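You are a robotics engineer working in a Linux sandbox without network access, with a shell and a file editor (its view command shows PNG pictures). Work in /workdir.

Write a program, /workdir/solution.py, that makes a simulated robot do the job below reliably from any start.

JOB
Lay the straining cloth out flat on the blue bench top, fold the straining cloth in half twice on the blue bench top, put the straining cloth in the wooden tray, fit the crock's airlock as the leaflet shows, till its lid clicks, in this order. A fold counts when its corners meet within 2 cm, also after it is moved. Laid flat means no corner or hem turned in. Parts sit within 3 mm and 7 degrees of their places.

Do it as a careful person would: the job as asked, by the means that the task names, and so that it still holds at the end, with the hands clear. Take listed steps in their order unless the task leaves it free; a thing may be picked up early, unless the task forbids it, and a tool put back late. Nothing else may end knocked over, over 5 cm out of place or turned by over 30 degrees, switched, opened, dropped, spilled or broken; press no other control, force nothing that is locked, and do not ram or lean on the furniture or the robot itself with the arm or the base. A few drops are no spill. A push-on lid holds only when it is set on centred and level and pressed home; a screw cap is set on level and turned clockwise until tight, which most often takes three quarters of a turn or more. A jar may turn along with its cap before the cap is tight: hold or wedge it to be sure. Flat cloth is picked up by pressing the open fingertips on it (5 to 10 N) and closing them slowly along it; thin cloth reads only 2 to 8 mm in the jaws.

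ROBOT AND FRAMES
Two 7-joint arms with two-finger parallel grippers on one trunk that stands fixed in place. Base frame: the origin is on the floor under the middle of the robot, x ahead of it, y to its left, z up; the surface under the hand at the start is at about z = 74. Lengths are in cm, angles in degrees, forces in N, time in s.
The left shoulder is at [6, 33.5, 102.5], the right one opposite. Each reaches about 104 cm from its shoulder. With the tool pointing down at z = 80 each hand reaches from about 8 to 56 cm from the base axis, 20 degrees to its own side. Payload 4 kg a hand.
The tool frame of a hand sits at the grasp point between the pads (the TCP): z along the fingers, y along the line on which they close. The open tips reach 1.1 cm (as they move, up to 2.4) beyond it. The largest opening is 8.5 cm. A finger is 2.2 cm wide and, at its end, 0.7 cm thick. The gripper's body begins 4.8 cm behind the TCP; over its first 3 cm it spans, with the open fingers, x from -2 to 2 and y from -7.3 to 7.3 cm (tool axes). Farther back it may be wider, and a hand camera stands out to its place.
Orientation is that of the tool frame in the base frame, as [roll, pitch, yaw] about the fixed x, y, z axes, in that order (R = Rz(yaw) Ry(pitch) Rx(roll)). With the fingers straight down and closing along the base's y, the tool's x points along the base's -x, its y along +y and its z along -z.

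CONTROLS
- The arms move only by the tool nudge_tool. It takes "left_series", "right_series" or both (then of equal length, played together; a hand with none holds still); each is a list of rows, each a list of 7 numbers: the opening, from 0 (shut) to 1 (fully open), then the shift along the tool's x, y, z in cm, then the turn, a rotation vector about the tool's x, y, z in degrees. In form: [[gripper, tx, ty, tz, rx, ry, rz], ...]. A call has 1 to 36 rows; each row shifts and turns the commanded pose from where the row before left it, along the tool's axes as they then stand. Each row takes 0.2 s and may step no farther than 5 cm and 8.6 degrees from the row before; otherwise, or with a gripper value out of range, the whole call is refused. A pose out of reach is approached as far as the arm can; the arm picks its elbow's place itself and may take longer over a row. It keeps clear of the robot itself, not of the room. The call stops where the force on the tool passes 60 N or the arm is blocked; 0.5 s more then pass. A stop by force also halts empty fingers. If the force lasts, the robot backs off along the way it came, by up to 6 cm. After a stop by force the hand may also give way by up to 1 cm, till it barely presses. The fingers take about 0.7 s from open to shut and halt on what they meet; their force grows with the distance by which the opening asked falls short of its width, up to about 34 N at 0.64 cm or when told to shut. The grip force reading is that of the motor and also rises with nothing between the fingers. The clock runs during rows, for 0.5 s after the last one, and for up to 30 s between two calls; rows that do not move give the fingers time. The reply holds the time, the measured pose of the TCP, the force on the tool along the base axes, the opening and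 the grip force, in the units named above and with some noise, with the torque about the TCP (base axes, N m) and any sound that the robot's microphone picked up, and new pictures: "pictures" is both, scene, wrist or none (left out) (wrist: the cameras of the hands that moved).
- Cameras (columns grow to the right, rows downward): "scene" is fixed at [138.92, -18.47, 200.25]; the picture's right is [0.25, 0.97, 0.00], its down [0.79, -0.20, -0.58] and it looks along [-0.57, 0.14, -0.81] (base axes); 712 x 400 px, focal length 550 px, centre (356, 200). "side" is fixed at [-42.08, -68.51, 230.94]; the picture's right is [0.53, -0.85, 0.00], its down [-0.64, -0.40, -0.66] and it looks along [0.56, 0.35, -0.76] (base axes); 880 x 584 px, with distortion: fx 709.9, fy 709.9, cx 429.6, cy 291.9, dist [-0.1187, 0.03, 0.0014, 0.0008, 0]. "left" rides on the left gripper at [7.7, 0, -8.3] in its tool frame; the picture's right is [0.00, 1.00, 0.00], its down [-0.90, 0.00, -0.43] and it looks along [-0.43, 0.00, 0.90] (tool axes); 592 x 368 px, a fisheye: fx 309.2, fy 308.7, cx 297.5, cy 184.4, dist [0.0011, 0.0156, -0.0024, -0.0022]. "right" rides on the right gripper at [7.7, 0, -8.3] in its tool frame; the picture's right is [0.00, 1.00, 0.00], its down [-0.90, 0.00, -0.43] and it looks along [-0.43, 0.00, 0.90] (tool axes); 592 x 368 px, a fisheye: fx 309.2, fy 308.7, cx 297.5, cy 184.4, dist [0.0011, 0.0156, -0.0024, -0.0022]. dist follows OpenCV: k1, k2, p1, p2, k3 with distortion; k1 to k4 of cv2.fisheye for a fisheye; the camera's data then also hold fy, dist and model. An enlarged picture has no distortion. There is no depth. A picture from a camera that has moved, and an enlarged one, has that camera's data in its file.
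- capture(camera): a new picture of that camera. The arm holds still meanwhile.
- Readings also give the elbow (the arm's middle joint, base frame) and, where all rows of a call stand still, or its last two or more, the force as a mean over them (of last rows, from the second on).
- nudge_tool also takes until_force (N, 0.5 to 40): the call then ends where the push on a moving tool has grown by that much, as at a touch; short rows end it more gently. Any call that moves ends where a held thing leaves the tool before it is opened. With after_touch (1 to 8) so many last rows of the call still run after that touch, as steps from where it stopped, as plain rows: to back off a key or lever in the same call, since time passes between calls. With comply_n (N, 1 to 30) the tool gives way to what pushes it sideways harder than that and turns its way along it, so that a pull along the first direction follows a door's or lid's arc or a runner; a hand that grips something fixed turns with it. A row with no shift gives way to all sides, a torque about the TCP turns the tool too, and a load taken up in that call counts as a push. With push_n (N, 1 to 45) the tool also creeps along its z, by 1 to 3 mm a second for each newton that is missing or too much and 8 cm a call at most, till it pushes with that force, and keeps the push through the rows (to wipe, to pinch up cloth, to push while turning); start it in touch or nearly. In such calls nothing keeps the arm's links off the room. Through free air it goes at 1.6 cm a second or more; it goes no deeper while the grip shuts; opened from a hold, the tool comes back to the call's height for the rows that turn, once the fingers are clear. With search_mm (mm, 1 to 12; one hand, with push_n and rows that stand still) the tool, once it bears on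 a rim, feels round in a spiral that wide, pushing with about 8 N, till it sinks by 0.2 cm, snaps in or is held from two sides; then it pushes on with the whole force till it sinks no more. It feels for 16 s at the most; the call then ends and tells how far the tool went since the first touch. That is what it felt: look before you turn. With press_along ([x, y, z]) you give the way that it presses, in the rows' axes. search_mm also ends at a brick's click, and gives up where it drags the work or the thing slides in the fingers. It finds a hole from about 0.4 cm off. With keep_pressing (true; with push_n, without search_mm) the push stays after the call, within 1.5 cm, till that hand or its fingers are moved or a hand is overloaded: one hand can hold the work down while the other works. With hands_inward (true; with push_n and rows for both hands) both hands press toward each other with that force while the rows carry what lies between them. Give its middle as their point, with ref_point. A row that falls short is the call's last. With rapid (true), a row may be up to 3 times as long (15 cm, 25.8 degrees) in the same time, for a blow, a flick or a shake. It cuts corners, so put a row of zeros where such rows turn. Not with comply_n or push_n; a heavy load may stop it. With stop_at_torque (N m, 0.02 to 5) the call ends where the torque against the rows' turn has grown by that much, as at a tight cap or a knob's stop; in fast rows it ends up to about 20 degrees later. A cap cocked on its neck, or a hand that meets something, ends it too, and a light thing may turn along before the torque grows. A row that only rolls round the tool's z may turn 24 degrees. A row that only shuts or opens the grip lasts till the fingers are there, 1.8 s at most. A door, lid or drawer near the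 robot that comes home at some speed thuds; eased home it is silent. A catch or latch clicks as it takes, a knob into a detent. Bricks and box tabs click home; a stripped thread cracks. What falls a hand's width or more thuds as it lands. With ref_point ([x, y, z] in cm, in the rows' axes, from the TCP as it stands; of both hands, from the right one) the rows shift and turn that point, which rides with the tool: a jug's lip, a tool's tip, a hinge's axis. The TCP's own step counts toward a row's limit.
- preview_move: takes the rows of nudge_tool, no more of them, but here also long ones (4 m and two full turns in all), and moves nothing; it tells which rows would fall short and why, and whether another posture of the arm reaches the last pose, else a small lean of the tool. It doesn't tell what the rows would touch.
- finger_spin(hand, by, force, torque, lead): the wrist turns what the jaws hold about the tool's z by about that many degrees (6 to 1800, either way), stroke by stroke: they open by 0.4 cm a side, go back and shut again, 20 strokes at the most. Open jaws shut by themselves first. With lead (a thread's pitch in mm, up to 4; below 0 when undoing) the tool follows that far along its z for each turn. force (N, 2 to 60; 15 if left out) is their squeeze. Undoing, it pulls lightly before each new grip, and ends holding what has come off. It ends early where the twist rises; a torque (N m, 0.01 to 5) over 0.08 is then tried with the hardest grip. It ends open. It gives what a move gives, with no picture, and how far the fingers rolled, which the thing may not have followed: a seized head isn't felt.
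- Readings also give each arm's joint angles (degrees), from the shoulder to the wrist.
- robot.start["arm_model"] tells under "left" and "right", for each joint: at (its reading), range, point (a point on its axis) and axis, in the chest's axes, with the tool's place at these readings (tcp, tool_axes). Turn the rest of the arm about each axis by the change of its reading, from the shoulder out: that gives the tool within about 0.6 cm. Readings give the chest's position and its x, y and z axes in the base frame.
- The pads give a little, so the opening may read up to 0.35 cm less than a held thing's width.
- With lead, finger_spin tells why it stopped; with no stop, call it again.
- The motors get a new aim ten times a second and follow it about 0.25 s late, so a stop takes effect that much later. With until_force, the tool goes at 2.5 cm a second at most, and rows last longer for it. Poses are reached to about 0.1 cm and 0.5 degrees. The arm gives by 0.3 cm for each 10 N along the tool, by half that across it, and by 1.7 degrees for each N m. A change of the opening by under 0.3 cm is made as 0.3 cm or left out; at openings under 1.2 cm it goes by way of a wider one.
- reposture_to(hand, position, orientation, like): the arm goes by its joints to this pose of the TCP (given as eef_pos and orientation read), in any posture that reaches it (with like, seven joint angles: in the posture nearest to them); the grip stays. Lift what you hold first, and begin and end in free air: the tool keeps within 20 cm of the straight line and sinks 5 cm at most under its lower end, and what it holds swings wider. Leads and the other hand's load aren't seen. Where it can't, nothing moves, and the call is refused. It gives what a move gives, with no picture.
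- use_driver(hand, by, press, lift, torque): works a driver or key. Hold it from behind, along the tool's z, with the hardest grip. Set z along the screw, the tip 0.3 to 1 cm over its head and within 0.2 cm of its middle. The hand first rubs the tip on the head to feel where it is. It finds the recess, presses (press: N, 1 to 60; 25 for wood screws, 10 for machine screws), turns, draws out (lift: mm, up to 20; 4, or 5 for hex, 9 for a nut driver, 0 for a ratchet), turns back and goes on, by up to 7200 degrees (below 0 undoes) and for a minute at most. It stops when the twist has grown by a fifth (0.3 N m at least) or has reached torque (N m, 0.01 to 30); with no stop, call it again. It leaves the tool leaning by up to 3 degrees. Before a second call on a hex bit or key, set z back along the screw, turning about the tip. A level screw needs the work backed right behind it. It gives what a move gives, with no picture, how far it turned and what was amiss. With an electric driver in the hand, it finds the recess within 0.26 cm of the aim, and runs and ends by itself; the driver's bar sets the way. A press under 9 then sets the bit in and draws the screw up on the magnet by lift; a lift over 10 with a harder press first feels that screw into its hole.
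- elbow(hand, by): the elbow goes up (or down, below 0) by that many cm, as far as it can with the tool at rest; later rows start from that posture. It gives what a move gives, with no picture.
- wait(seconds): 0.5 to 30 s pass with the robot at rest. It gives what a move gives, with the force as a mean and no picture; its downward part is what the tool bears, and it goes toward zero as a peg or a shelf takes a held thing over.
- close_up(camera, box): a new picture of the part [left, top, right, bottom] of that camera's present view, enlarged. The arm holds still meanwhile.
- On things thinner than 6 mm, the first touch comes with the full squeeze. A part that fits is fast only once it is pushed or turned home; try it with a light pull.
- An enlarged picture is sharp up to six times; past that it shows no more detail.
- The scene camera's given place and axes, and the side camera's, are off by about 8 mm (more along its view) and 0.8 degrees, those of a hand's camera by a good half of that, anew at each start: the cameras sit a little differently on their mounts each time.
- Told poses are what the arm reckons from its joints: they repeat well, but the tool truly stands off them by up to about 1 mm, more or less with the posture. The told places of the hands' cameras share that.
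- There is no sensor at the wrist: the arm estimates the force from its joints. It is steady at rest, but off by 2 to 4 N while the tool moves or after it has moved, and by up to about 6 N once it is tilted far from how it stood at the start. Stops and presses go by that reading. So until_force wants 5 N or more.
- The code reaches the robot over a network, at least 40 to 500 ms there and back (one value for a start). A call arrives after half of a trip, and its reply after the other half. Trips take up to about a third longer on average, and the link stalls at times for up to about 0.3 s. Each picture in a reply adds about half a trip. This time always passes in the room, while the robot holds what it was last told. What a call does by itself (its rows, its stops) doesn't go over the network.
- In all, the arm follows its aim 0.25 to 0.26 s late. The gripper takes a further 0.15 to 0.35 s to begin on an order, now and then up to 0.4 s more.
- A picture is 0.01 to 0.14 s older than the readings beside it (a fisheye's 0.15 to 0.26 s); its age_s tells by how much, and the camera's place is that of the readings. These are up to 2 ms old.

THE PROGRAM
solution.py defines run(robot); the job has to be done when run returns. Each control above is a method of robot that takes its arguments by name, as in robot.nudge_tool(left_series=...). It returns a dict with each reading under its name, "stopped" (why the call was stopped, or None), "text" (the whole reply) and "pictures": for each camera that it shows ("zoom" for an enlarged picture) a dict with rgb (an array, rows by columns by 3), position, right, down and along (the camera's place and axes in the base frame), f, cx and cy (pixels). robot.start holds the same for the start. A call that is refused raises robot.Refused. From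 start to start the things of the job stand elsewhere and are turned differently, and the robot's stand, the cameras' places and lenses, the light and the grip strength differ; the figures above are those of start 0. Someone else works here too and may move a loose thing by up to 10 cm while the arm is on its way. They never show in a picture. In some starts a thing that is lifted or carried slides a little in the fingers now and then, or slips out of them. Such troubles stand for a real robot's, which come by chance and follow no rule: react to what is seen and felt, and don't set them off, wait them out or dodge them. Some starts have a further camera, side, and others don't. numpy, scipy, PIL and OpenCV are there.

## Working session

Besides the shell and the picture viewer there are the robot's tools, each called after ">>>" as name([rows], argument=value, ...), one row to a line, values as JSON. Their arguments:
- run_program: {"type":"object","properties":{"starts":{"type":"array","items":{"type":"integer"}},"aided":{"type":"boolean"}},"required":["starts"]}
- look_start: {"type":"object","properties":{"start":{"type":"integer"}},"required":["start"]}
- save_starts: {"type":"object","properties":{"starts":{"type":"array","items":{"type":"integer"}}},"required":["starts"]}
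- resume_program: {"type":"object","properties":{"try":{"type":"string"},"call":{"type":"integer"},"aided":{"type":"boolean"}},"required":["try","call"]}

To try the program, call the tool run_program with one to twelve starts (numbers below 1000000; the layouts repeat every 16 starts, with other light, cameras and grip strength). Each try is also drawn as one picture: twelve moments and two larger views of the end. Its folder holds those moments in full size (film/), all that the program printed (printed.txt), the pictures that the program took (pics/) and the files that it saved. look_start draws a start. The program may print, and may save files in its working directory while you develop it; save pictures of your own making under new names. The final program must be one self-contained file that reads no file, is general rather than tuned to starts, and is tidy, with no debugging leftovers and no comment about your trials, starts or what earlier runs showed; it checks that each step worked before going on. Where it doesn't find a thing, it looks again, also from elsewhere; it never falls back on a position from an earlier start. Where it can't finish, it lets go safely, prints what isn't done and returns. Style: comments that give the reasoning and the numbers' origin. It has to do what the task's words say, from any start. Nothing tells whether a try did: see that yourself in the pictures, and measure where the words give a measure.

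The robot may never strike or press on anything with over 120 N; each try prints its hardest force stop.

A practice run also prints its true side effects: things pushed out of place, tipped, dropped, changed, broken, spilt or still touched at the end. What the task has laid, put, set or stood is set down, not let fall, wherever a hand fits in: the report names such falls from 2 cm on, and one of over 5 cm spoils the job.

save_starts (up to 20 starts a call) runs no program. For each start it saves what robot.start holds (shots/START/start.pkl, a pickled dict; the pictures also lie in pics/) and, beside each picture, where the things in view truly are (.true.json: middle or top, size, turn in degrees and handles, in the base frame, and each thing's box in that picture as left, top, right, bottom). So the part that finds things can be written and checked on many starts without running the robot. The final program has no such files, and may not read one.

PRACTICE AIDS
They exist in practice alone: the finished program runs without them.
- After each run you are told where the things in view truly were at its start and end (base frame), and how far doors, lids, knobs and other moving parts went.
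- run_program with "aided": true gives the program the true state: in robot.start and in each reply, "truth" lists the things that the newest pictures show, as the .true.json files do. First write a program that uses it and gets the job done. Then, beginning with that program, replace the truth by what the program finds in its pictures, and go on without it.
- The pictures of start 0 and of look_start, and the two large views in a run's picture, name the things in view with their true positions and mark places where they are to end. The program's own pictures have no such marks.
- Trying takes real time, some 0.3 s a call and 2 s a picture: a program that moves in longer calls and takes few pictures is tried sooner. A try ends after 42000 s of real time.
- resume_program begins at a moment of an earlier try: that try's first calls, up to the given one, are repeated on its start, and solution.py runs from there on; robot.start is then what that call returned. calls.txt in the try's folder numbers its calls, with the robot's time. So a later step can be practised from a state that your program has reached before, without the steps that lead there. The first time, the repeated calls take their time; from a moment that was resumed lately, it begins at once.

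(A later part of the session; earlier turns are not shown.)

```bash
cd /workdir; cat src/a_geom.py src/b_arms.py
```

```text
"""Lay the straining cloth flat, fold it twice, put it in the tray, then fit the crock's airlock.

Everything is found with the two hand cameras. Lengths are in cm, angles in degrees, forces in N, all in the
base frame. "Near" and "far" are as the robot sees them.
"""
import math
from collections import namedtuple

import cv2
import numpy as np
from scipy import ndimage as ndi
from scipy.cluster.hierarchy import fcluster, linkage
from scipy.optimize import least_squares, minimize
from scipy.spatial.transform import Rotation as Rot

HANDS = ('left', 'right')
SIDE = {'left': 1, 'right': -1}
AHEAD, LEFT, UP = np.eye(3)

# From the robot's description.
TOP = 74.0                              # the bench top
OPEN = 8.5                              # largest opening
TIP = 2.4                               # shut fingertips beyond the tool point
FINGER_HALF, FINGER_THICK = 1.1, 0.7
CAMERA = np.array([7.7, 0, -8.3])       # hand camera in the tool frame
CAMERA_TILT = 25.5                      # its axis against the fingers
# From the arm model: the wrist lies 31 cm behind the tool point, and the elbow's range keeps it between 24 and
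# 73.5 cm from the shoulder. A few cm are kept in hand at either end.
WRIST, NEAREST, FARTHEST = 31.0, 29.0, 69.0
UPPER_ARM, FOREARM = 42.0, 31.4


class Trouble(Exception):
    """A step did not do what it should."""


# ------------------------------------------------------------------------------------------------ geometry

def unit(v):
    v = np.asarray(v, float)
    return v / (np.linalg.norm(v) + 1e-9)


def distance(a, b):
    return np.linalg.norm(np.asarray(a) - np.asarray(b), axis=-1)


def heading(angle):
    return np.array([math.cos(math.radians(angle)), math.sin(math.radians(angle))])


def angle_of(v):
    return math.degrees(math.atan2(v[1], v[0]))


def wrap(angle, period=360):
    return (angle + period / 2) % period - period / 2


def across(v):
    """v turned a quarter to the left."""
    return np.array([-v[1], v[0]])


def turned(axis, angle):
    return Rot.from_rotvec(unit(axis) * angle, degrees=True).as_matrix()


def spun(points, angle):
    return np.asarray(points) @ turned(UP, angle)[:2, :2].T


def angle_between(R0, R1):
    return math.degrees(Rot.from_matrix(R0.T @ R1).magnitude())


def grid(reach, step):
    """Offsets that fill a square."""
    line = np.arange(-reach, reach + step / 2, step)
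    return np.stack(np.meshgrid(line, line), -1).reshape(-1, 2)


# ---------------------------------------------------------------------------------------------- hand poses

# A waypoint: tool point, tool axes, opening and least number of rows. None keeps what there is.
Way = namedtuple('Way', 'p R gap rows', defaults=(None, None, None, 1))


def shoulder(hand):
    return np.array([6, 33.5 * SIDE[hand], 102.5])


def downward(azimuth=0.0, lean=0.0):
    """Fingers down, the camera toward the azimuth, and the fingers leaning that way too."""
    return turned(UP, azimuth) @ turned(LEFT, -lean) @ np.diag([1.0, -1, -1])


def sideways(hand, dip, roll=0.0, toe=0.0):
    """Fingers toward the other hand, dip below level and toe toward the far side.

    At roll 0 the pads face up and down and the camera is on the far side; rolling to -180 takes it round
    underneath, the way that the edge of a cloth turns as it is folded away from the robot.
    """
    s = SIDE[hand]
    return turned(UP, s * toe) @ turned(AHEAD, s * (dip - 90)) @ downward(-s * roll)


def swing_and_roll(hand, R):
    """R as a swing of the fingers from straight down and a roll about them, which follows the last joint."""
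    axis = np.cross(-UP, R[:, 2])
    swing = unit(axis) * math.degrees(math.atan2(np.linalg.norm(axis), -R[2, 2]))
    azimuth = angle_of(Rot.from_rotvec(-swing, degrees=True).apply(R[:, 0]))
    return np.r_[swing, wrap(-SIDE[hand] * azimuth + 22) - 22]


def from_swing_and_roll(hand, turn):
    return Rot.from_rotvec(turn[:3], degrees=True).as_matrix() @ downward(-SIDE[hand] * turn[3])


def tip_length(gap):
    """The fingers move on a linkage: 2.4 cm beyond the tool point when shut, 1.1 when open."""
    return np.interp(gap, [0, 2.6, 4.24, 6.45, OPEN], [TIP, 2.38, 2.22, 1.79, 1.09])


def tip_at(tip, R, gap=None, rows=1):
    """The waypoint at which the fingers, when shut, end at tip."""
    return Way(np.asarray(tip, float) - TIP * R[:, 2], R, gap, rows)


def above(xy, height, R, gap=0.0):
    """The waypoint with the middle of the fingertips over xy and their lowest edge so high over the bench."""
    lowest = FINGER_HALF * abs(R[2, 0]) + (gap / 2 + FINGER_THICK) * abs(R[2, 1])
    return Way(np.r_[xy, TOP + height + lowest] - tip_length(gap) * R[:, 2], R, gap)


def touching(xy, height, R, gap=0.0):
    """As above, but with that end of leaning fingertips over xy which touches first."""
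    return above(xy + R[:2, 0] * FINGER_HALF * np.clip(R[2, 0] / 0.1, -1, 1), height, R, gap)


def arm_at(hand, way):
    """From the shoulder to the wrist, and how far the upper arm leans from upright with the elbow at its highest."""
    reach = way.p - WRIST * way.R[:, 2] - shoulder(hand)
    span = np.linalg.norm(reach)
    return reach, math.acos(reach[2] / span) - math.acos(min(1, (UPPER_ARM ** 2 + span ** 2 - FOREARM ** 2)
                                                             / (2 * UPPER_ARM * span)))


def elbow_at(hand, way):
    """From the shoulder to the elbow at its highest, and from there to the wrist."""
    reach, lean = arm_at(hand, way)
    upper = UPPER_ARM * (unit(reach * (1, 1, 0)) * math.sin(lean) + UP * math.cos(lean))
    return upper, reach - upper


def strain(hand, way):
    """By about how many cm the arm would have to stretch or fold too far, or bring the wrist in too near.

    The upper arm has to lean forward by 8 degrees: where it stands upright, the shoulder's joints line up and swing.
    """
    reach, lean = arm_at(hand, way)
    span = np.linalg.norm(reach)
    return max(0.0, span - FARTHEST, NEAREST - span, (math.radians(8) - lean) * UPPER_ARM)


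def wrist_at(hand, way):
    """How far the wrist is bent and rolled. Its limits are 117 and 175 degrees."""
    x, y, z = unit(elbow_at(hand, way)[1]) @ way.R
    return math.degrees(math.acos(z)), abs(angle_of((x, y)))


def cramp(hand, way):
    """By how many degrees the wrist comes too near to its limits, or to being straight, where it flips."""
    bend, roll = wrist_at(hand, way)
    return max(0, bend - 100, 18 - bend) + max(0, roll - 140) * min(1, bend / 40)


def dipped(hand, pose, dip):
    """pose(dip), or with the fingers as much steeper as the wrist needs."""
    return min((pose(dip + more) for more in range(0, 31, 3)), key=lambda way: max(110, wrist_at(hand, way)[0]))


def eased(hand, way):
    """The waypoint, moved level toward the shoulder or away from it as far as the arm needs."""
    inward = unit((shoulder(hand) - way.p + WRIST * way.R[:, 2]) * (1, 1, 0))
    return min((way._replace(p=way.p + inward * k) for k in sorted(range(-10, 25), key=abs)),
               key=lambda each: strain(hand, each))


def within_reach(hand, tip, R, toward=None):
    """R, with the fingers leaned away from the shoulder, or in a given direction, as little as reaches tip."""
    axis = np.cross(np.asarray(tip) - shoulder(hand) if toward is None else toward, UP)
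    for lean in range(0, 57, 2):
        leaned = turned(axis, lean) @ R
        if distance(tip - (TIP + WRIST) * leaned[:, 2], shoulder(hand)) < FARTHEST:
            break
    return leaned


def hand_balls(way):
    """Centres and radii of balls that cover fingers, linkage, body, wrist and cameras."""
    gap = way.gap or 0.0
    tip = tip_length(gap)
    finger = [(gap / 2 + 0.3, tip - 0.8, 1.1), (gap / 2 + 0.6, tip - 2.5, 1.3), (gap / 2 + 1.3, tip - 4.5, 1.7),
              (3.6 + gap * 0.2, -5.0, 2.0), (3.6 + gap * 0.2, -7.0, 2.1)]
    balls = np.array([(0, s * y, z, r) for s in (1, -1) for y, z, r in finger]
                     + [(0, 0, -9, 4.0), (0, 0, -13, 4.5), (0, 0, -18, 4.7), (0, 0, -24, 4.7), (0, 0, -30, 5.0),
                        (8.2, 0, -9.0, 2.6), (5.5, 2.5, -15.5, 2.6), (5.5, -2.5, -15.5, 2.6)])
    return way.p + balls[:, :3] @ way.R.T, balls[:, 3]


def clearance(way, posts):
    """Least gap between a hand and upright cylinders (x, y, radius, top)."""
    centres, radii = hand_balls(way)
    least = 99.0
    for x, y, radius, top in posts:
        beside, over = distance(centres[:, :2], (x, y)) - radius, centres[:, 2] - top
        gaps = np.where((beside > 0) & (over > 0), np.hypot(beside, over), np.maximum(beside, over))
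        least = min(least, (gaps - radii).min())
    return least


def arm_balls(hand, way):
    """Those of the hand, and more along the arm: 5 cm, and the 1.5 cm by which the robot keeps clear of itself."""
    (centres, radii), (upper, fore), steps = hand_balls(way), elbow_at(hand, way), np.linspace(0.2, 1, 6)[:, None]
    return np.r_[centres, shoulder(hand) + np.r_[upper * steps, upper + fore * steps[:-1]]], np.r_[radii, [6.5] * 11]


def arms_apart(left, right):
    """Least gap between the arms, each given by its balls."""
    return (distance(left[0][:, None], right[0][None]) - left[1][:, None] - right[1][None]).min()


# -------------------------------------------------------------------------------------------------- motion

class Arms:
    """Turns waypoints in the base frame into the rows of nudge_tool, and keeps track of what was commanded."""

    # Above the crock and out of the other hand's way.
    REST = {hand: Way(np.array([49.0, 31 * SIDE[hand], 102]), downward(), OPEN) for hand in HANDS}

    def __init__(self, robot):
        self.robot, self.last = robot, robot.start
        self.opening = {hand: min(OPEN, self.gap(hand)) for hand in HANDS}
        self.p, self.R, self.turn = {}, {}, {}
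        for hand in HANDS:
            self.aim_from(hand, *self.pose(hand)[:2], roll=self.joints(hand)[6])

    def pose(self, hand):
        R = Rot.from_euler('xyz', self.last[hand + '_orientation'], degrees=True).as_matrix()
        return Way(np.array(self.last[hand + '_eef_pos'], float), R, self.gap(hand))

    def joints(self, hand):
        return np.array(self.last[hand + '_joint angles'], float)

    def gap(self, hand):
        return self.last[hand + '_finger_gap']

    def tip(self, hand):
        return self.p[hand] + TIP * self.R[hand][:, 2]

    def aim_from(self, hand, p, R, roll=None):
        """Take p and R as the commanded pose, with the roll that is nearest to the one so far."""
        turn = swing_and_roll(hand, R)
        roll = self.turn[hand][3] if roll is None else roll
        turn[3] = roll + wrap(turn[3] - roll)
        self.p[hand], self.R[hand], self.turn[hand] = p, R, turn

    def shifted(self, hand, by, gap=None, rows=1):
        return Way(self.p[hand] + by, None, gap, rows)

    def raised(self, hand, z):
        rise = z - self.p[hand][2]
        return Way(eased(hand, Way(self.p[hand] + rise * UP, self.R[hand])).p) if rise > 0 else None

    def rows_to(self, ways, step):
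        """Rows that take each hand straight to its waypoint, all hands arriving together."""
        ends, count = {}, 1
        for hand, way in ways.items():
            p = self.p[hand] if way.p is None else way.p
            turn = self.turn[hand] if way.R is None else swing_and_roll(hand, way.R)
            tenths = [from_swing_and_roll(hand, each) for each in np.linspace(self.turn[hand], turn, 11)]
            angle = 10 * max(map(angle_between, tenths, tenths[1:]))        # a row may turn 8.6 degrees
            count = max(count, way.rows, math.ceil(distance(p, self.p[hand]) / step), math.ceil(angle / 8.3))
            ends[hand] = (p, turn)
        rows = {hand: [] for hand in ways}
        for hand, (p, turn) in ends.items():
            if ways[hand].gap is not None:
                self.opening[hand] = float(np.clip(ways[hand].gap, 0, OPEN))
            for each in np.linspace(self.turn[hand], turn, count + 1)[1:]:
                R = from_swing_and_roll(hand, each)
                rotation = Rot.from_matrix(self.R[hand].T @ R).as_rotvec(degrees=True)
                row = np.r_[self.opening[hand] / OPEN, self.R[hand].T @ (p - self.p[hand]) / count, rotation]
                rows[hand].append(row.tolist())
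                self.R[hand] = R
            self.p[hand], self.turn[hand] = p, turn
        return rows

    def play(self, plan, step=4.8, **options):
        """Play a list of waypoints for each hand. Returns why the move ended early, if it did."""
        rows = {hand: [] for hand in plan}
        for ways in zip(*plan.values()):
            if any(ways):
                for hand, more in self.rows_to({hand: way or Way() for hand, way in zip(plan, ways)}, step).items():
                    rows[hand] += more
        count = len(next(iter(rows.values())))
        if not count:
            return None
        size = math.ceil(count / math.ceil(count / 36))
        for first in range(0, count, size):
            series = {hand + '_series': rows[hand][first:first + size] for hand in plan}
            self.last = self.robot.nudge_tool(**series, **options)
            stopped = self.last['stopped'] or ('out of reach' if 'out of reach' in self.last['text'] else None)
            if stopped:
                break
        if stopped or 'push_n' in options:
            for hand in plan:
                p, R = self.pose(hand)[:2]
                # Along the tool the arm gives 0.3 cm for 10 N, and the pads a little more.
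                give = 0.04 * (R[:, 2] @ self.last[hand + '_contact_force']) if 'push_n' in options else 0.0
                steady = angle_between(R, self.R[hand]) < 3
                self.aim_from(hand, p - give * R[:, 2], self.R[hand] if steady else R,
                              roll=None if steady else self.joints(hand)[6] - 40)
        return stopped

    def go(self, plan, step=4.8, within=0.6):
        """A move through free air, checked against the readings and corrected. Two degrees count as 1 cm."""
        stopped = self.play(plan, step)
        aims = {hand: Way(self.p[hand], self.R[hand]) for hand in plan}
        for attempt in range(4):
            if stopped:
                raise Trouble('a move was stopped: ' + stopped[:80])
            errors = {hand: max(distance(self.pose(hand).p, aim.p), (angle_between(self.pose(hand).R, aim.R) - 1) / 2)
                      for hand, aim in aims.items()}
            off = [hand for hand in plan if errors[hand] > within]
            if not off:
                return
            if attempt == 3 or attempt and max(errors.values()) > 3:
                break
            if attempt:                                 # the first time, the arm may just be late
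                for hand in off:
                    self.aim_from(hand, *self.pose(hand)[:2])
            stopped = self.play({hand: [aims[hand]] for hand in off}, min(step, 3))
        for hand in off:
            self.aim_from(hand, *self.pose(hand)[:2])
        if max(errors.values()) > 1.5:
            raise Trouble('the %s hand did not get where it should' % off[0])

    def lift_elbow(self, hand, beyond):
        """Elbows drift down and out, toward the wall, as the hands turn. The third joint tells how far."""
        if abs(self.joints(hand)[2]) > beyond:
            try:
                self.last = self.robot.elbow(hand=hand, by=30)
            except self.robot.Refused:
                pass

    def go_warily(self, plan, step=4.8):
        """Where the left arm reaches across, a sinking elbow flips its wrist, so it is lifted at every waypoint."""
        for ways in zip(*plan.values()):
            self.go({hand: [way._replace(rows=5)] for hand, way in zip(plan, ways)}, step, 1.5)
            self.lift_elbow('left', 20)

    def flipped(self, hand):
        """Whether shoulder or wrist have gone over into a posture with less room."""
        q = self.joints(hand)
        return q[1] < 0 or q[5] < 0 or abs(q[2]) > 70

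    def rest(self, hands=HANDS):
        """Up and back to the resting place, with the elbow up and the wrist bent down."""
        def way_home(hand):                             # a flipped arm would swing its elbow out on the way
            return [self.raised(hand, 98), None if self.flipped(hand) else self.REST[hand]]

        if self.play({hand: way_home(hand) for hand in hands}):
            for hand in hands:
                self.play({hand: way_home(hand)})
        for hand in hands:
            rest = self.REST[hand]
            if self.flipped(hand) or distance(self.pose(hand).p, rest.p) > 3:
                orientation = Rot.from_matrix(rest.R).as_euler('xyz', degrees=True).tolist()
                self.last = self.robot.reposture_to(hand=hand, position=rest.p.tolist(), orientation=orientation,
                                                    like=[0, 20, 0, 85, 0, 75, 0])
                self.aim_from(hand, *self.pose(hand)[:2], roll=0)
            self.lift_elbow(hand, 35)

    def squeeze(self, hands):
        """On thin cloth the fingers often halt with a weak grip; easing them and shutting again gives the full one."""
        for _ in range(3):
            weak = [hand for hand in hands if self.last[hand + '_gripper_force'] < 18]
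            if weak:
                self.play({hand: [Way(gap=max(0.33, self.gap(hand) + 0.08), rows=3), Way(gap=0, rows=3)]
                           for hand in weak})
```

```bash
cd /workdir; cat src/f_cloth_see.py src/g_site.py src/j_run.py; cat dev/wrap.py dev/x17.py; cat mk.sh
```

```text
# ------------------------------------------------------------------------------------------ seeing the cloth

WIDTH, LENGTH = 34.4, 39.0              # along the hems and between them
STRIPE = 3.9                            # from a hem to the middle of its pair of stripes
WHOLE = [(LENGTH, WIDTH), (WIDTH, LENGTH)]

# Corners go near left, near right, far right, far left. size is (depth, width), as it should be. The tips are
# where the cloth comes nearest to the corners, the gaps how near, and spill how far it sticks out of the rectangle.
Outline = namedtuple('Outline', 'corners angle size tips gaps spill')


def sides_of(outline):
    """Lengths of the near, right, far and left side."""
    return distance(outline.corners, np.roll(outline.corners, -1, 0))


def cloth_mask(plan, allowed):
    """The largest patch of cream with red stripes, out to the sharpest edge round it."""
    allowed = allowed & plan.seen
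    stripes = plan.coloured((30, 70), 0.3) & allowed
    burnt = plan.rgb[..., :2].min(2) > 243              # in a bright picture the cream turns white
    pale = (plan.warm > 0.05) & (plan.strength < 0.42) & (abs(plan.red) < 0.16) & (plan.light > -0.7) | burnt
    patches = plan.morph(pale & allowed | stripes, cv2.MORPH_CLOSE, 0.3)
    patches = plan.morph(patches, cv2.MORPH_OPEN, 0.4)          # without the joints of the floor
    core = largest(plan.morph(ndi.binary_fill_holes(patches), cv2.MORPH_OPEN, 1.0))
    if (core & pale).sum() < 50 * plan.density ** 2:
        return None
    # Glare turns the blue top grey, so only what is nearly as warm as the cloth, or clearly blue, is sure.
    cream, zone = np.percentile(plan.warm[core & pale], 60), plan.morph(core, cv2.MORPH_DILATE, 1.6)
    markers = np.zeros(core.shape, np.int32)
    wood = plan.morph(plan.coloured((5, 28), 0.45), cv2.MORPH_OPEN, 0.5)
    markers[(plan.warm < cream - 0.28) | wood | ~allowed | ~zone] = 1
    sure = pale & (plan.warm > cream - 0.09) | burnt | stripes
    markers[plan.morph(sure & patches & zone, cv2.MORPH_ERODE, 0.1)] = 2
    grown = cv2.watershed(np.ascontiguousarray(plan.rgb), markers) == 2
    return ndi.binary_fill_holes(largest(plan.morph(grown, cv2.MORPH_OPEN, 0.2)))


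class Cloth:
    """The cloth as one picture shows it."""

    def __init__(self, plan, mask):
        self.plan, self.mask = plan, mask
        self.open = mask.sum() / plan.density ** 2 / (WIDTH * LENGTH)
        self.centre = plan.points[mask].mean(0)
        self.rim = plan.rim(mask)
        red = plan.coloured((30, 70), 0.3) & plan.morph(mask, cv2.MORPH_ERODE, 0.2)
        self.stripes = plan.points[::2, ::2][red[::2, ::2]]

    def outline(self, sizes):
        """The rectangle of one of the sizes that most of the rim and the stripes agree with.

        The far side counts for less: it is the one that was held last, and may be turned in.
        """
        line, best = np.arange(-60, 60, 0.1), None

        def tally(places, blur):
            return ndi.gaussian_filter1d(np.histogram(places, np.r_[line, 60])[0].astype(float), blur * 10)

        for angle in np.arange(-45, 45, 0.5):
            rim, stripes = (spun(points - self.centre, -angle) for points in (self.rim, self.stripes))
            rims, reds = [tally(each, 0.4) for each in rim.T], [tally(each, 0.9) for each in stripes.T]
            for size in sizes:
                score, middle = 0, []
                for span, edges, red, trust in zip(size, rims, reds, (0.5, 1)):
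                    def at(values, offset):
                        return np.interp(line + offset, line, values)

                    below = np.cumsum(edges)
                    outside = at(below, -span / 2 - 1) + below[-1] - at(below, span / 2 + 1)
                    votes = at(edges, -span / 2) + trust * at(edges, span / 2) - 0.08 * outside
                    if span == LENGTH:
                        votes += at(red, STRIPE - span / 2) + at(red, span / 2 - STRIPE)
                    score += votes.max()
                    middle.append(line[votes.argmax()] + 0.05)
                if best is None or score > best[0]:
                    best = (score, angle, np.array(size), np.array(middle))
        _, angle, size, middle = best
        rim = spun(self.rim - self.centre, -angle) - middle
        corners = np.array([self.corner(size / 2 - rim * signs, size) * -signs + size / 2 * signs
                            for signs in np.array([(-1, 1), (-1, -1), (1, -1), (1, 1)])])
        corners = self.centre + spun(corners + middle, angle)
        tips = self.rim[distance(self.rim[:, None], corners).argmin(0)]
        return Outline(corners, angle, size, tips, distance(tips, corners), (abs(rim) - size / 2).max())

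    def front(self, depth):
        """An outline from the near side alone, which holds even where another side is turned in."""
        def straight_part(angle):
            x = spun(self.rim, -angle)[:, 0]
            lines = x.min() + np.arange(0, 3, 0.1)
            votes = np.exp(-((x[:, None] - lines) / 0.5) ** 2).sum(0)
            return votes.max(), angle, lines[votes.argmax()]

        _, angle, line = max(map(straight_part, np.arange(-30, 30, 0.5)))
        x, y = spun(self.rim, -angle).T
        strip, near = y[abs(x - line - 1.75) < 1.25], []
        for end, inward in ((strip.max(), -1), (strip.min(), 1)):
            beside = x[(abs(y - end - 4 * inward) < 2) & (x < line + 2.5)]
            near.append((np.median(beside) if len(beside) else line, end))
        corners = spun(np.r_[near, np.array(near[::-1]) + (depth, 0)], angle)
        tips = self.rim[distance(self.rim[:, None], corners).argmin(0)]
        return Outline(corners, angle, np.array([depth, np.ptp(strip)]), tips, distance(tips, corners), 0.0)

    @staticmethod
    def corner(rim, size):
        """Where the two sides meet, with the rim given from the rectangle's corner inward. Cloth shears a little."""
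        corner = np.zeros(2)
        for axis in (0, 1):
            along, off = rim[:, 1 - axis], rim[:, axis]
            near = (along > 2.5) & (along < min(14, size[1 - axis] - 2.5)) & (abs(off) < 2)
            if near.sum() > 70:
                line = np.polyfit(along[near], off[near], 1)
                if abs(line[0]) < 0.15 and np.std(off[near] - np.polyval(line, along[near])) < 0.2:
                    corner[axis] = line[1]
        return corner

    def hem_ends(self):
        """Both ends of the longest run of stripes that shows, left one first, with the way it runs there."""
        if len(self.stripes) < 20:
            return None
        tree = linkage(self.stripes, 'single')
        runs = fcluster(tree, max(4.5, tree[-1, 2] - 0.01), 'distance')     # two hems at most; folds hide a few cm
        found = []
        for run in set(runs):
            points = self.stripes[runs == run]
            apart = distance(points[:, None], points[None])
            ends = [(points[apart[end] < 2.5].mean(0), unit(points[end] - points[apart[end] < 6].mean(0)))
                    for end in np.unravel_index(apart.argmax(), apart.shape)]
            found.append((apart.max(), sorted(ends, key=lambda end: -end[0][1])))
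        length, ends = max(found, key=lambda each: each[0])
        return ends if length > 10 else None


# ------------------------------------------------------------------------------------------------ the bench

class Site:
    """The bench and what stands on it, as last seen."""

    def __init__(self, robot):
        self.arms = Arms(robot)
        self.eyes = Eyes(self.arms)
        self.bench = self.tray = self.heap = self.cloth_y = None
        self.things = {}

    def survey(self):
        """Find everything with both cameras, from further places if the first two don't show it all."""
        eyes = self.eyes
        for count, (x, y, turn) in enumerate([(52, 21, 90), (56, 21, 0), (66, 36, 0), (50, 36, 0), (66, 16, 0)]):
            eyes.aim({hand: eyes.viewpoint(hand, (x, y * SIDE[hand], 122), -turn * SIDE[hand]) for hand in HANDS})
            for hand in HANDS:
                eyes.whole(hand)
            if count == 0:
                continue
            left, right = (eyes.calibrate(hand) for hand in HANDS)
            self.bench = bench = find_bench(left)
            if bench:
                self.tray = next(filter(None, (find_tray(picture, bench) for picture in right[::-1])), None)
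                self.things = {}
                self.heap = self.cloth_in(right[-1], (bench.left + bench.right) / 2) or self.heap
            if bench and self.tray and self.heap:
                self.cloth_y = self.heap.centre[1]
                self.things = find_things(left, bench, [(*xy, 1.5, TOP + 4) for xy in self.heap.rim[::20]])
                if len(self.things) == len(LOOKS):
                    break
        if 'crock' not in self.things:
            raise Trouble('bench, tray, cloth and crock are not all to be seen')
        self.measure_edge()

    def measure_edge(self):
        """The fingers will work 3 mm from the bench's edge, so it is measured from close by."""
        for y in self.cloth_y + np.array([-16, -28, -4]):
            edge = self.bench.edge
            self.eyes.aim({'right': self.eyes.viewpoint('right', (edge + 8, y, TOP + 25), lean=10)})
            picture = self.eyes.enlarged('right', (edge, y, TOP), 10)
            edge = edge_near(picture, edge, y + np.arange(-8, 8.1, 0.5), 2.5)
            if edge is not None:
                self.bench = self.bench._replace(edge=edge)
                return
        raise Trouble("the bench's edge is not to be seen")

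    def posts(self):
        return posts_of(self.things) + tray_posts(self.tray)

    def cloth_in(self, picture, y, z=TOP + 0.1):
        """The cloth on the bench around y, if the picture shows it."""
        edge, right, left = self.bench
        plan = Plan(picture, (edge + 21, y), 27, z)
        posts = posts_of(self.things)
        if self.tray:
            posts += tray_posts(self.tray) + [(*self.tray.centre, TRAY_SIDE / 2, TRAY_TOP)]
        xs, ys = np.moveaxis(plan.points, -1, 0)
        leaflet = (xs > edge + LEAFLET - 1) & (ys > (left + right) / 2 + 6)
        overhang = (xs > edge - 4.5) & (plan.light > 0)     # the floor and the robot's stand are darker than the top
        mask = cloth_mask(plan, ((xs > edge) | overhang) & (ys > right + 0.3) & ~leaflet & ~plan.hidden_by(posts))
        return None if mask is None else Cloth(plan, mask)

    def see_cloth(self):
        """The cloth from above, with the camera turned and set off so that its fingers are out of the way."""
        edge, right, left = self.bench
        places = [self.cloth_y, right + 63, right + 35]
        while places:
            y = places.pop(0)
            self.eyes.aim({'left': Arms.REST['left'],
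                           'right': self.eyes.viewpoint('right', (edge + 19, y - 12, TOP + 52), 90)})
            picture = self.eyes.enlarged('right', (edge + 21, y, TOP), 27)
            cloth = self.cloth_in(picture, y)
            if cloth is None:
                continue
            if abs(cloth.rim[:, 1] - y).max() > 26 and abs(cloth.centre[1] - y) > 3 and places:
                places[0] = cloth.centre[1]             # it runs out of the picture
                continue
            # From this height the camera's tilt is worth 3 mm; the bench's edge in the same picture takes it out.
            covered = cloth.plan.points[cloth.mask & (cloth.plan.points[..., 0] < edge + 2), 1]
            free = [line for line in y + np.arange(-26, 26, 0.5) if not (abs(covered - line) < 1.5).any()]
            seen = edge_near(picture, edge, free, 1.2) if len(free) > 8 else None
            if seen is not None:
                picture.position[0] += edge - seen
            self.cloth_y = cloth.centre[1]
            return self.cloth_in(picture, y, TOP + (0.1 if cloth.open > 0.45 else 0.6)) or cloth
        raise Trouble('the cloth is not to be seen on the bench')

    def see_things(self, skip, gap=OPEN):
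        """Find the crock and the small things anew, from two sides."""
        edge, _, left = self.bench
        pictures = []
        for x, y in ((18, -44), (24, -22)):
            self.eyes.aim({'left': self.eyes.viewpoint('left', (edge + x, left + y, 122))._replace(gap=gap)})
            pictures.append(self.eyes.whole('left'))
        things = find_things(pictures, self.bench, skip=skip)
        if 'crock' not in things:
            raise Trouble('the crock is not to be seen')
        self.things = things

    def see_tray(self):
        """Find the tray anew, first where it should be. Returns the picture."""
        edge, right, _ = self.bench
        for x, y in (self.tray.centre, (edge + 42, right + 25), (edge + 28, right + 45)):
            self.eyes.aim({'left': Arms.REST['left'], 'right': self.eyes.viewpoint('right', (x - 9, y, 122))})
            picture = self.eyes.whole('right')
            tray = find_tray(picture, self.bench)
            if tray:
                self.tray = tray
                return picture
        raise Trouble('the tray is not to be seen')

    def move_tray(self, centre, angle, avoid=None):
        """Slide the tray by its left wall, taking hold away from the points to avoid. Returns a picture of it."""
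        arms = self.arms
        for _ in range(4):
            picture = self.see_tray()
            tray = self.tray
            if distance(tray.centre, centre) < 2.5 and abs(tray.angle - angle) < 8:
                return picture

            def wall(along, centre=tray.centre, angle=tray.angle):
                return centre + spun((along, (tray.size[1] - TRAY_WALL) / 2), angle)

            along = -6 if avoid is None else max((-6, -9, -3, 0),
                                                 key=lambda along: min(3.5, distance(avoid, wall(along)).min()))
            start, end = wall(along), wall(along, centre, angle)
            lean = min(range(0, 41, 2), key=lambda lean: sum(strain('right', above(xy, 1.6, downward(turn, lean)))
                                                             for xy, turn in ((start, tray.angle), (end, angle))))
            R = downward(tray.angle, lean)
            arms.go({'right': [eased('right', above(start, 20, R, 3.4)), above(start, 5, R, 3.4)]})
            if not arms.play({'right': [above(start, 1.6, R, 3.4)]}, 0.5, until_force=10):
                arms.play({'right': [Way(gap=0), Way()]})
            if abs(arms.gap('right') - TRAY_WALL) < 0.5:
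                ways = [above(wall(along, tray.centre + (centre - tray.centre) * k, turn), 1.75, downward(turn, lean))
                        for k, turn in zip(np.linspace(0, 1, 5), np.linspace(tray.angle, angle, 5))]
                if not arms.play({'right': ways + [above(end, 1.6, ways[-1].R)]}, 2.2):
                    self.tray = tray._replace(centre=np.array(centre), angle=angle)
            arms.play({'right': [Way(gap=3.0), Way(), arms.raised('right', TOP + 10)]}, 3)
        raise Trouble('the tray could not be moved')


# -------------------------------------------------------------------------------------------------- the job

def put_cloth_away(site, to_do):
    """The tray stands where the cloth has to be spread, so it waits in the back corner and is then put back."""
    home, work = site.tray, ClothWork(site)
    corner = (site.bench.edge + 55, site.bench.right + 12.8)
    print('lane', work.lane, 'bench', site.bench, site.tray, site.things)  #DEV
    try:
        for _ in range(3):
            try:
                site.move_tray(corner, 0, site.heap.rim)
                to_do.update(CLOTH_STEPS)
                flat = work.lay_flat()
                to_do.discard(CLOTH_STEPS[0])
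                packet = work.fold_twice(flat)
                to_do.discard(CLOTH_STEPS[1])
                work.put_in_tray(packet)
                to_do.discard(CLOTH_STEPS[2])
                return
            except Trouble as trouble:
                print('Starting over with the cloth:', trouble)
                work.lay_down()
        raise Trouble('three goes at the cloth failed')
    finally:
        site.move_tray(home.centre, home.angle)


CLOTH_STEPS = ['lay the cloth flat', 'fold it twice', 'put it in the tray']
AIRLOCK_STEPS = {name: 'fit the ' + name for name in PARTS}


def run(robot):
    site, steps = Site(robot), CLOTH_STEPS + list(AIRLOCK_STEPS.values())
    to_do = set(steps)
    try:
        site.survey()
        put_cloth_away(site, to_do)
        site.arms.rest()
        airlock = Airlock(site)
        for name, step in AIRLOCK_STEPS.items():
            airlock.fit(name)
            to_do.discard(step)
        print('Done.')
    except (Trouble, robot.Refused) as trouble:
        print('Stopped: %s. Not done: %s.' % (trouble, ', '.join(step for step in steps if step in to_do)))
    site.arms.play({hand: [site.arms.raised(hand, 104), Arms.REST[hand]] for hand in HANDS})


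# ================================================================= development wrapper
import pickle, traceback, sys as _sys, time as _time, builtins as _b
np.set_printoptions(precision=2, suppress=True, linewidth=220)
_LOG = open('log.txt', 'w'); _REC = []; _P = None
def print(*a, **k):
    _b.print(*a, file=_LOG, **k); _LOG.flush()
def _where():
    f = _sys._getframe(2); names = []
    while f and f.f_code.co_name != 'run':
        if f.f_code.co_name not in ('play', 'go', 'go_warily', 'aim', 'call', '<lambda>', '_run'): names.append(f.f_code.co_name)
        f = f.f_back
    return '<'.join(names[:3])
class Proxy:
    def __init__(s, robot):
        s.r, s.start, s.Refused, s.n, s.T, s.t = robot, robot.start, robot.Refused, 0, {}, 0
        s.truth(robot.start); s.last = robot.start
    def truth(s, r):
        s.now = {t['name'] + ('_top' if 'top' in t else ''): t for t in r.pop('truth', [])}; s.T.update(s.now)
    def __getattr__(s, name):
        def call(**k):
            s.n += 1; w = _where()
            if name == 'close_up' and 'see_cloth' in w and s.last['time'] > CLOTH_CAP: raise TimeoutError('cloth cap')
            if s.last['time'] > CAP: raise TimeoutError('cap')
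            try: r = getattr(s.r, name)(**k)
            except s.r.Refused as e:
                print('  #%d %s %s REFUSED %s' % (s.n, name, w, str(e)[:300])); raise
            if r.get('pictures'):
                s.truth(r); _REC.append(dict(n=s.n, where=w, pictures=r['pictures'], truth=s.now, pose={h: (s.last[h + '_eef_pos'], s.last[h + '_orientation'], s.last[h + '_finger_gap']) for h in HANDS}))
                pickle.dump(_REC[-1], open('rec%03d.pkl' % s.n, 'wb')); _REC.pop()
                print('  #%d %s %s' % (s.n, name, w))
            elif 'left_eef_pos' in r:
                s.last = r; hs = [h for h in HANDS if h + '_series' in k or k.get('hand') == h]
                extra = [l[:230] for l in r['text'].split('\n') if l and not l.startswith(('left_', 'right_', 'time', 'chest', 'left joints', 'right joints', 'stops so far'))]
                print('  #%d t%.1f %s' % (s.n, r['time'], w), *['%s p%s F%s g%.2f/%d J%s' % (h[0], np.round(r[h + '_eef_pos'], 1).tolist(), np.round(r[h + '_contact_force']).astype(int).tolist(), r[h + '_finger_gap'], r[h + '_gripper_force'], np.round(r[h + '_joint angles']).astype(int).tolist()) for h in hs], *extra, sep=' | ')
            return r
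        return call
def _cloth():
    t = _P.now.get('straining cloth')
    return 'TRUE %s top %s open %s' % (t['own_corners'], t['top_z'], t['lies_open']) if t else 'no truth'
def peek(tag):
    if not PEEK: return
    cam = 'side' if 'side' in _P.start['pictures'] else 'scene'
    _P.capture(camera=cam); print('PEEK', tag, _cloth())
def note(cloth, outline):
    print('SEEN', cloth and 'open %.2f' % cloth.open, outline and 'angle %.1f size %s gaps %s sides %s spill %.1f corners %s' % (outline.angle, outline.size, outline.gaps.round(1), (sides_of(outline) - np.tile(outline.size[::-1], 2)).round(1), outline.spill, outline.corners.round(1).tolist()), '\n    ', _cloth())
    if cloth is not None and _P.n:
        P = cloth.plan; im = P.rgb.copy(); px = lambda p: tuple(((p - P.origin) * P.density).astype(int)[::-1].tolist())
        for p in cloth.rim[::4]: cv2.circle(im, px(p), 1, (0, 0, 0), -1)
        for k in range(4 if outline else 0): cv2.line(im, px(outline.corners[k]), px(outline.corners[k - 1]), (0, 255, 0), 1)
        cv2.imwrite('c%03d.jpg' % _P.n, im[::-1, ::-1, ::-1])
def note_round(guess, circle, free):
    near = sorted((t for t in _P.now.values() if 'foot_top_z' in t), key=lambda t: distance(np.r_[t['centre'][:2], t['foot_top_z'][1]], guess))[:1]
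    print('ROUND guess', np.array(guess), 'got', circle.centre, 'axis', circle.axis, '%.2f' % circle.support, free and ('free', free.centre, round(float(free.support), 2)), [(t['name'], t['centre'], t['foot_top_z'], t['tilt']) for t in near])
_run, _cloth_job = run, put_cloth_away
def put_cloth_away(site, to_do):
    try:
        if DO_CLOTH: _cloth_job(site, to_do)
    except Exception:
        print('CLOTH FAILED', traceback.format_exc())
    print('CLOTH END', _P.last['time'], to_do, _P.T.get('straining cloth'))
def run(robot):
    global _P
    _P = Proxy(robot)
    try: _run(_P)
    except Exception: print('CRASH', traceback.format_exc())
    print('END', _P.last['time'])
PEEK = DO_CLOTH = True

CLOTH_CAP, CAP = 700, 900

CLOTH_CAP, CAP = 640, 830
#!/bin/bash
# mk.sh dev [extra.py] | final
cd /workdir
if [ "$1" = final ]; then cat src/*.py | grep -v '#DEV$' > solution.py; else cat src/*.py dev/wrap.py $2 > solution.py; fi
python3 -m py_compile solution.py && wc -l solution.py; awk 'length>120{print FILENAME": "FNR}' src/*.py
```

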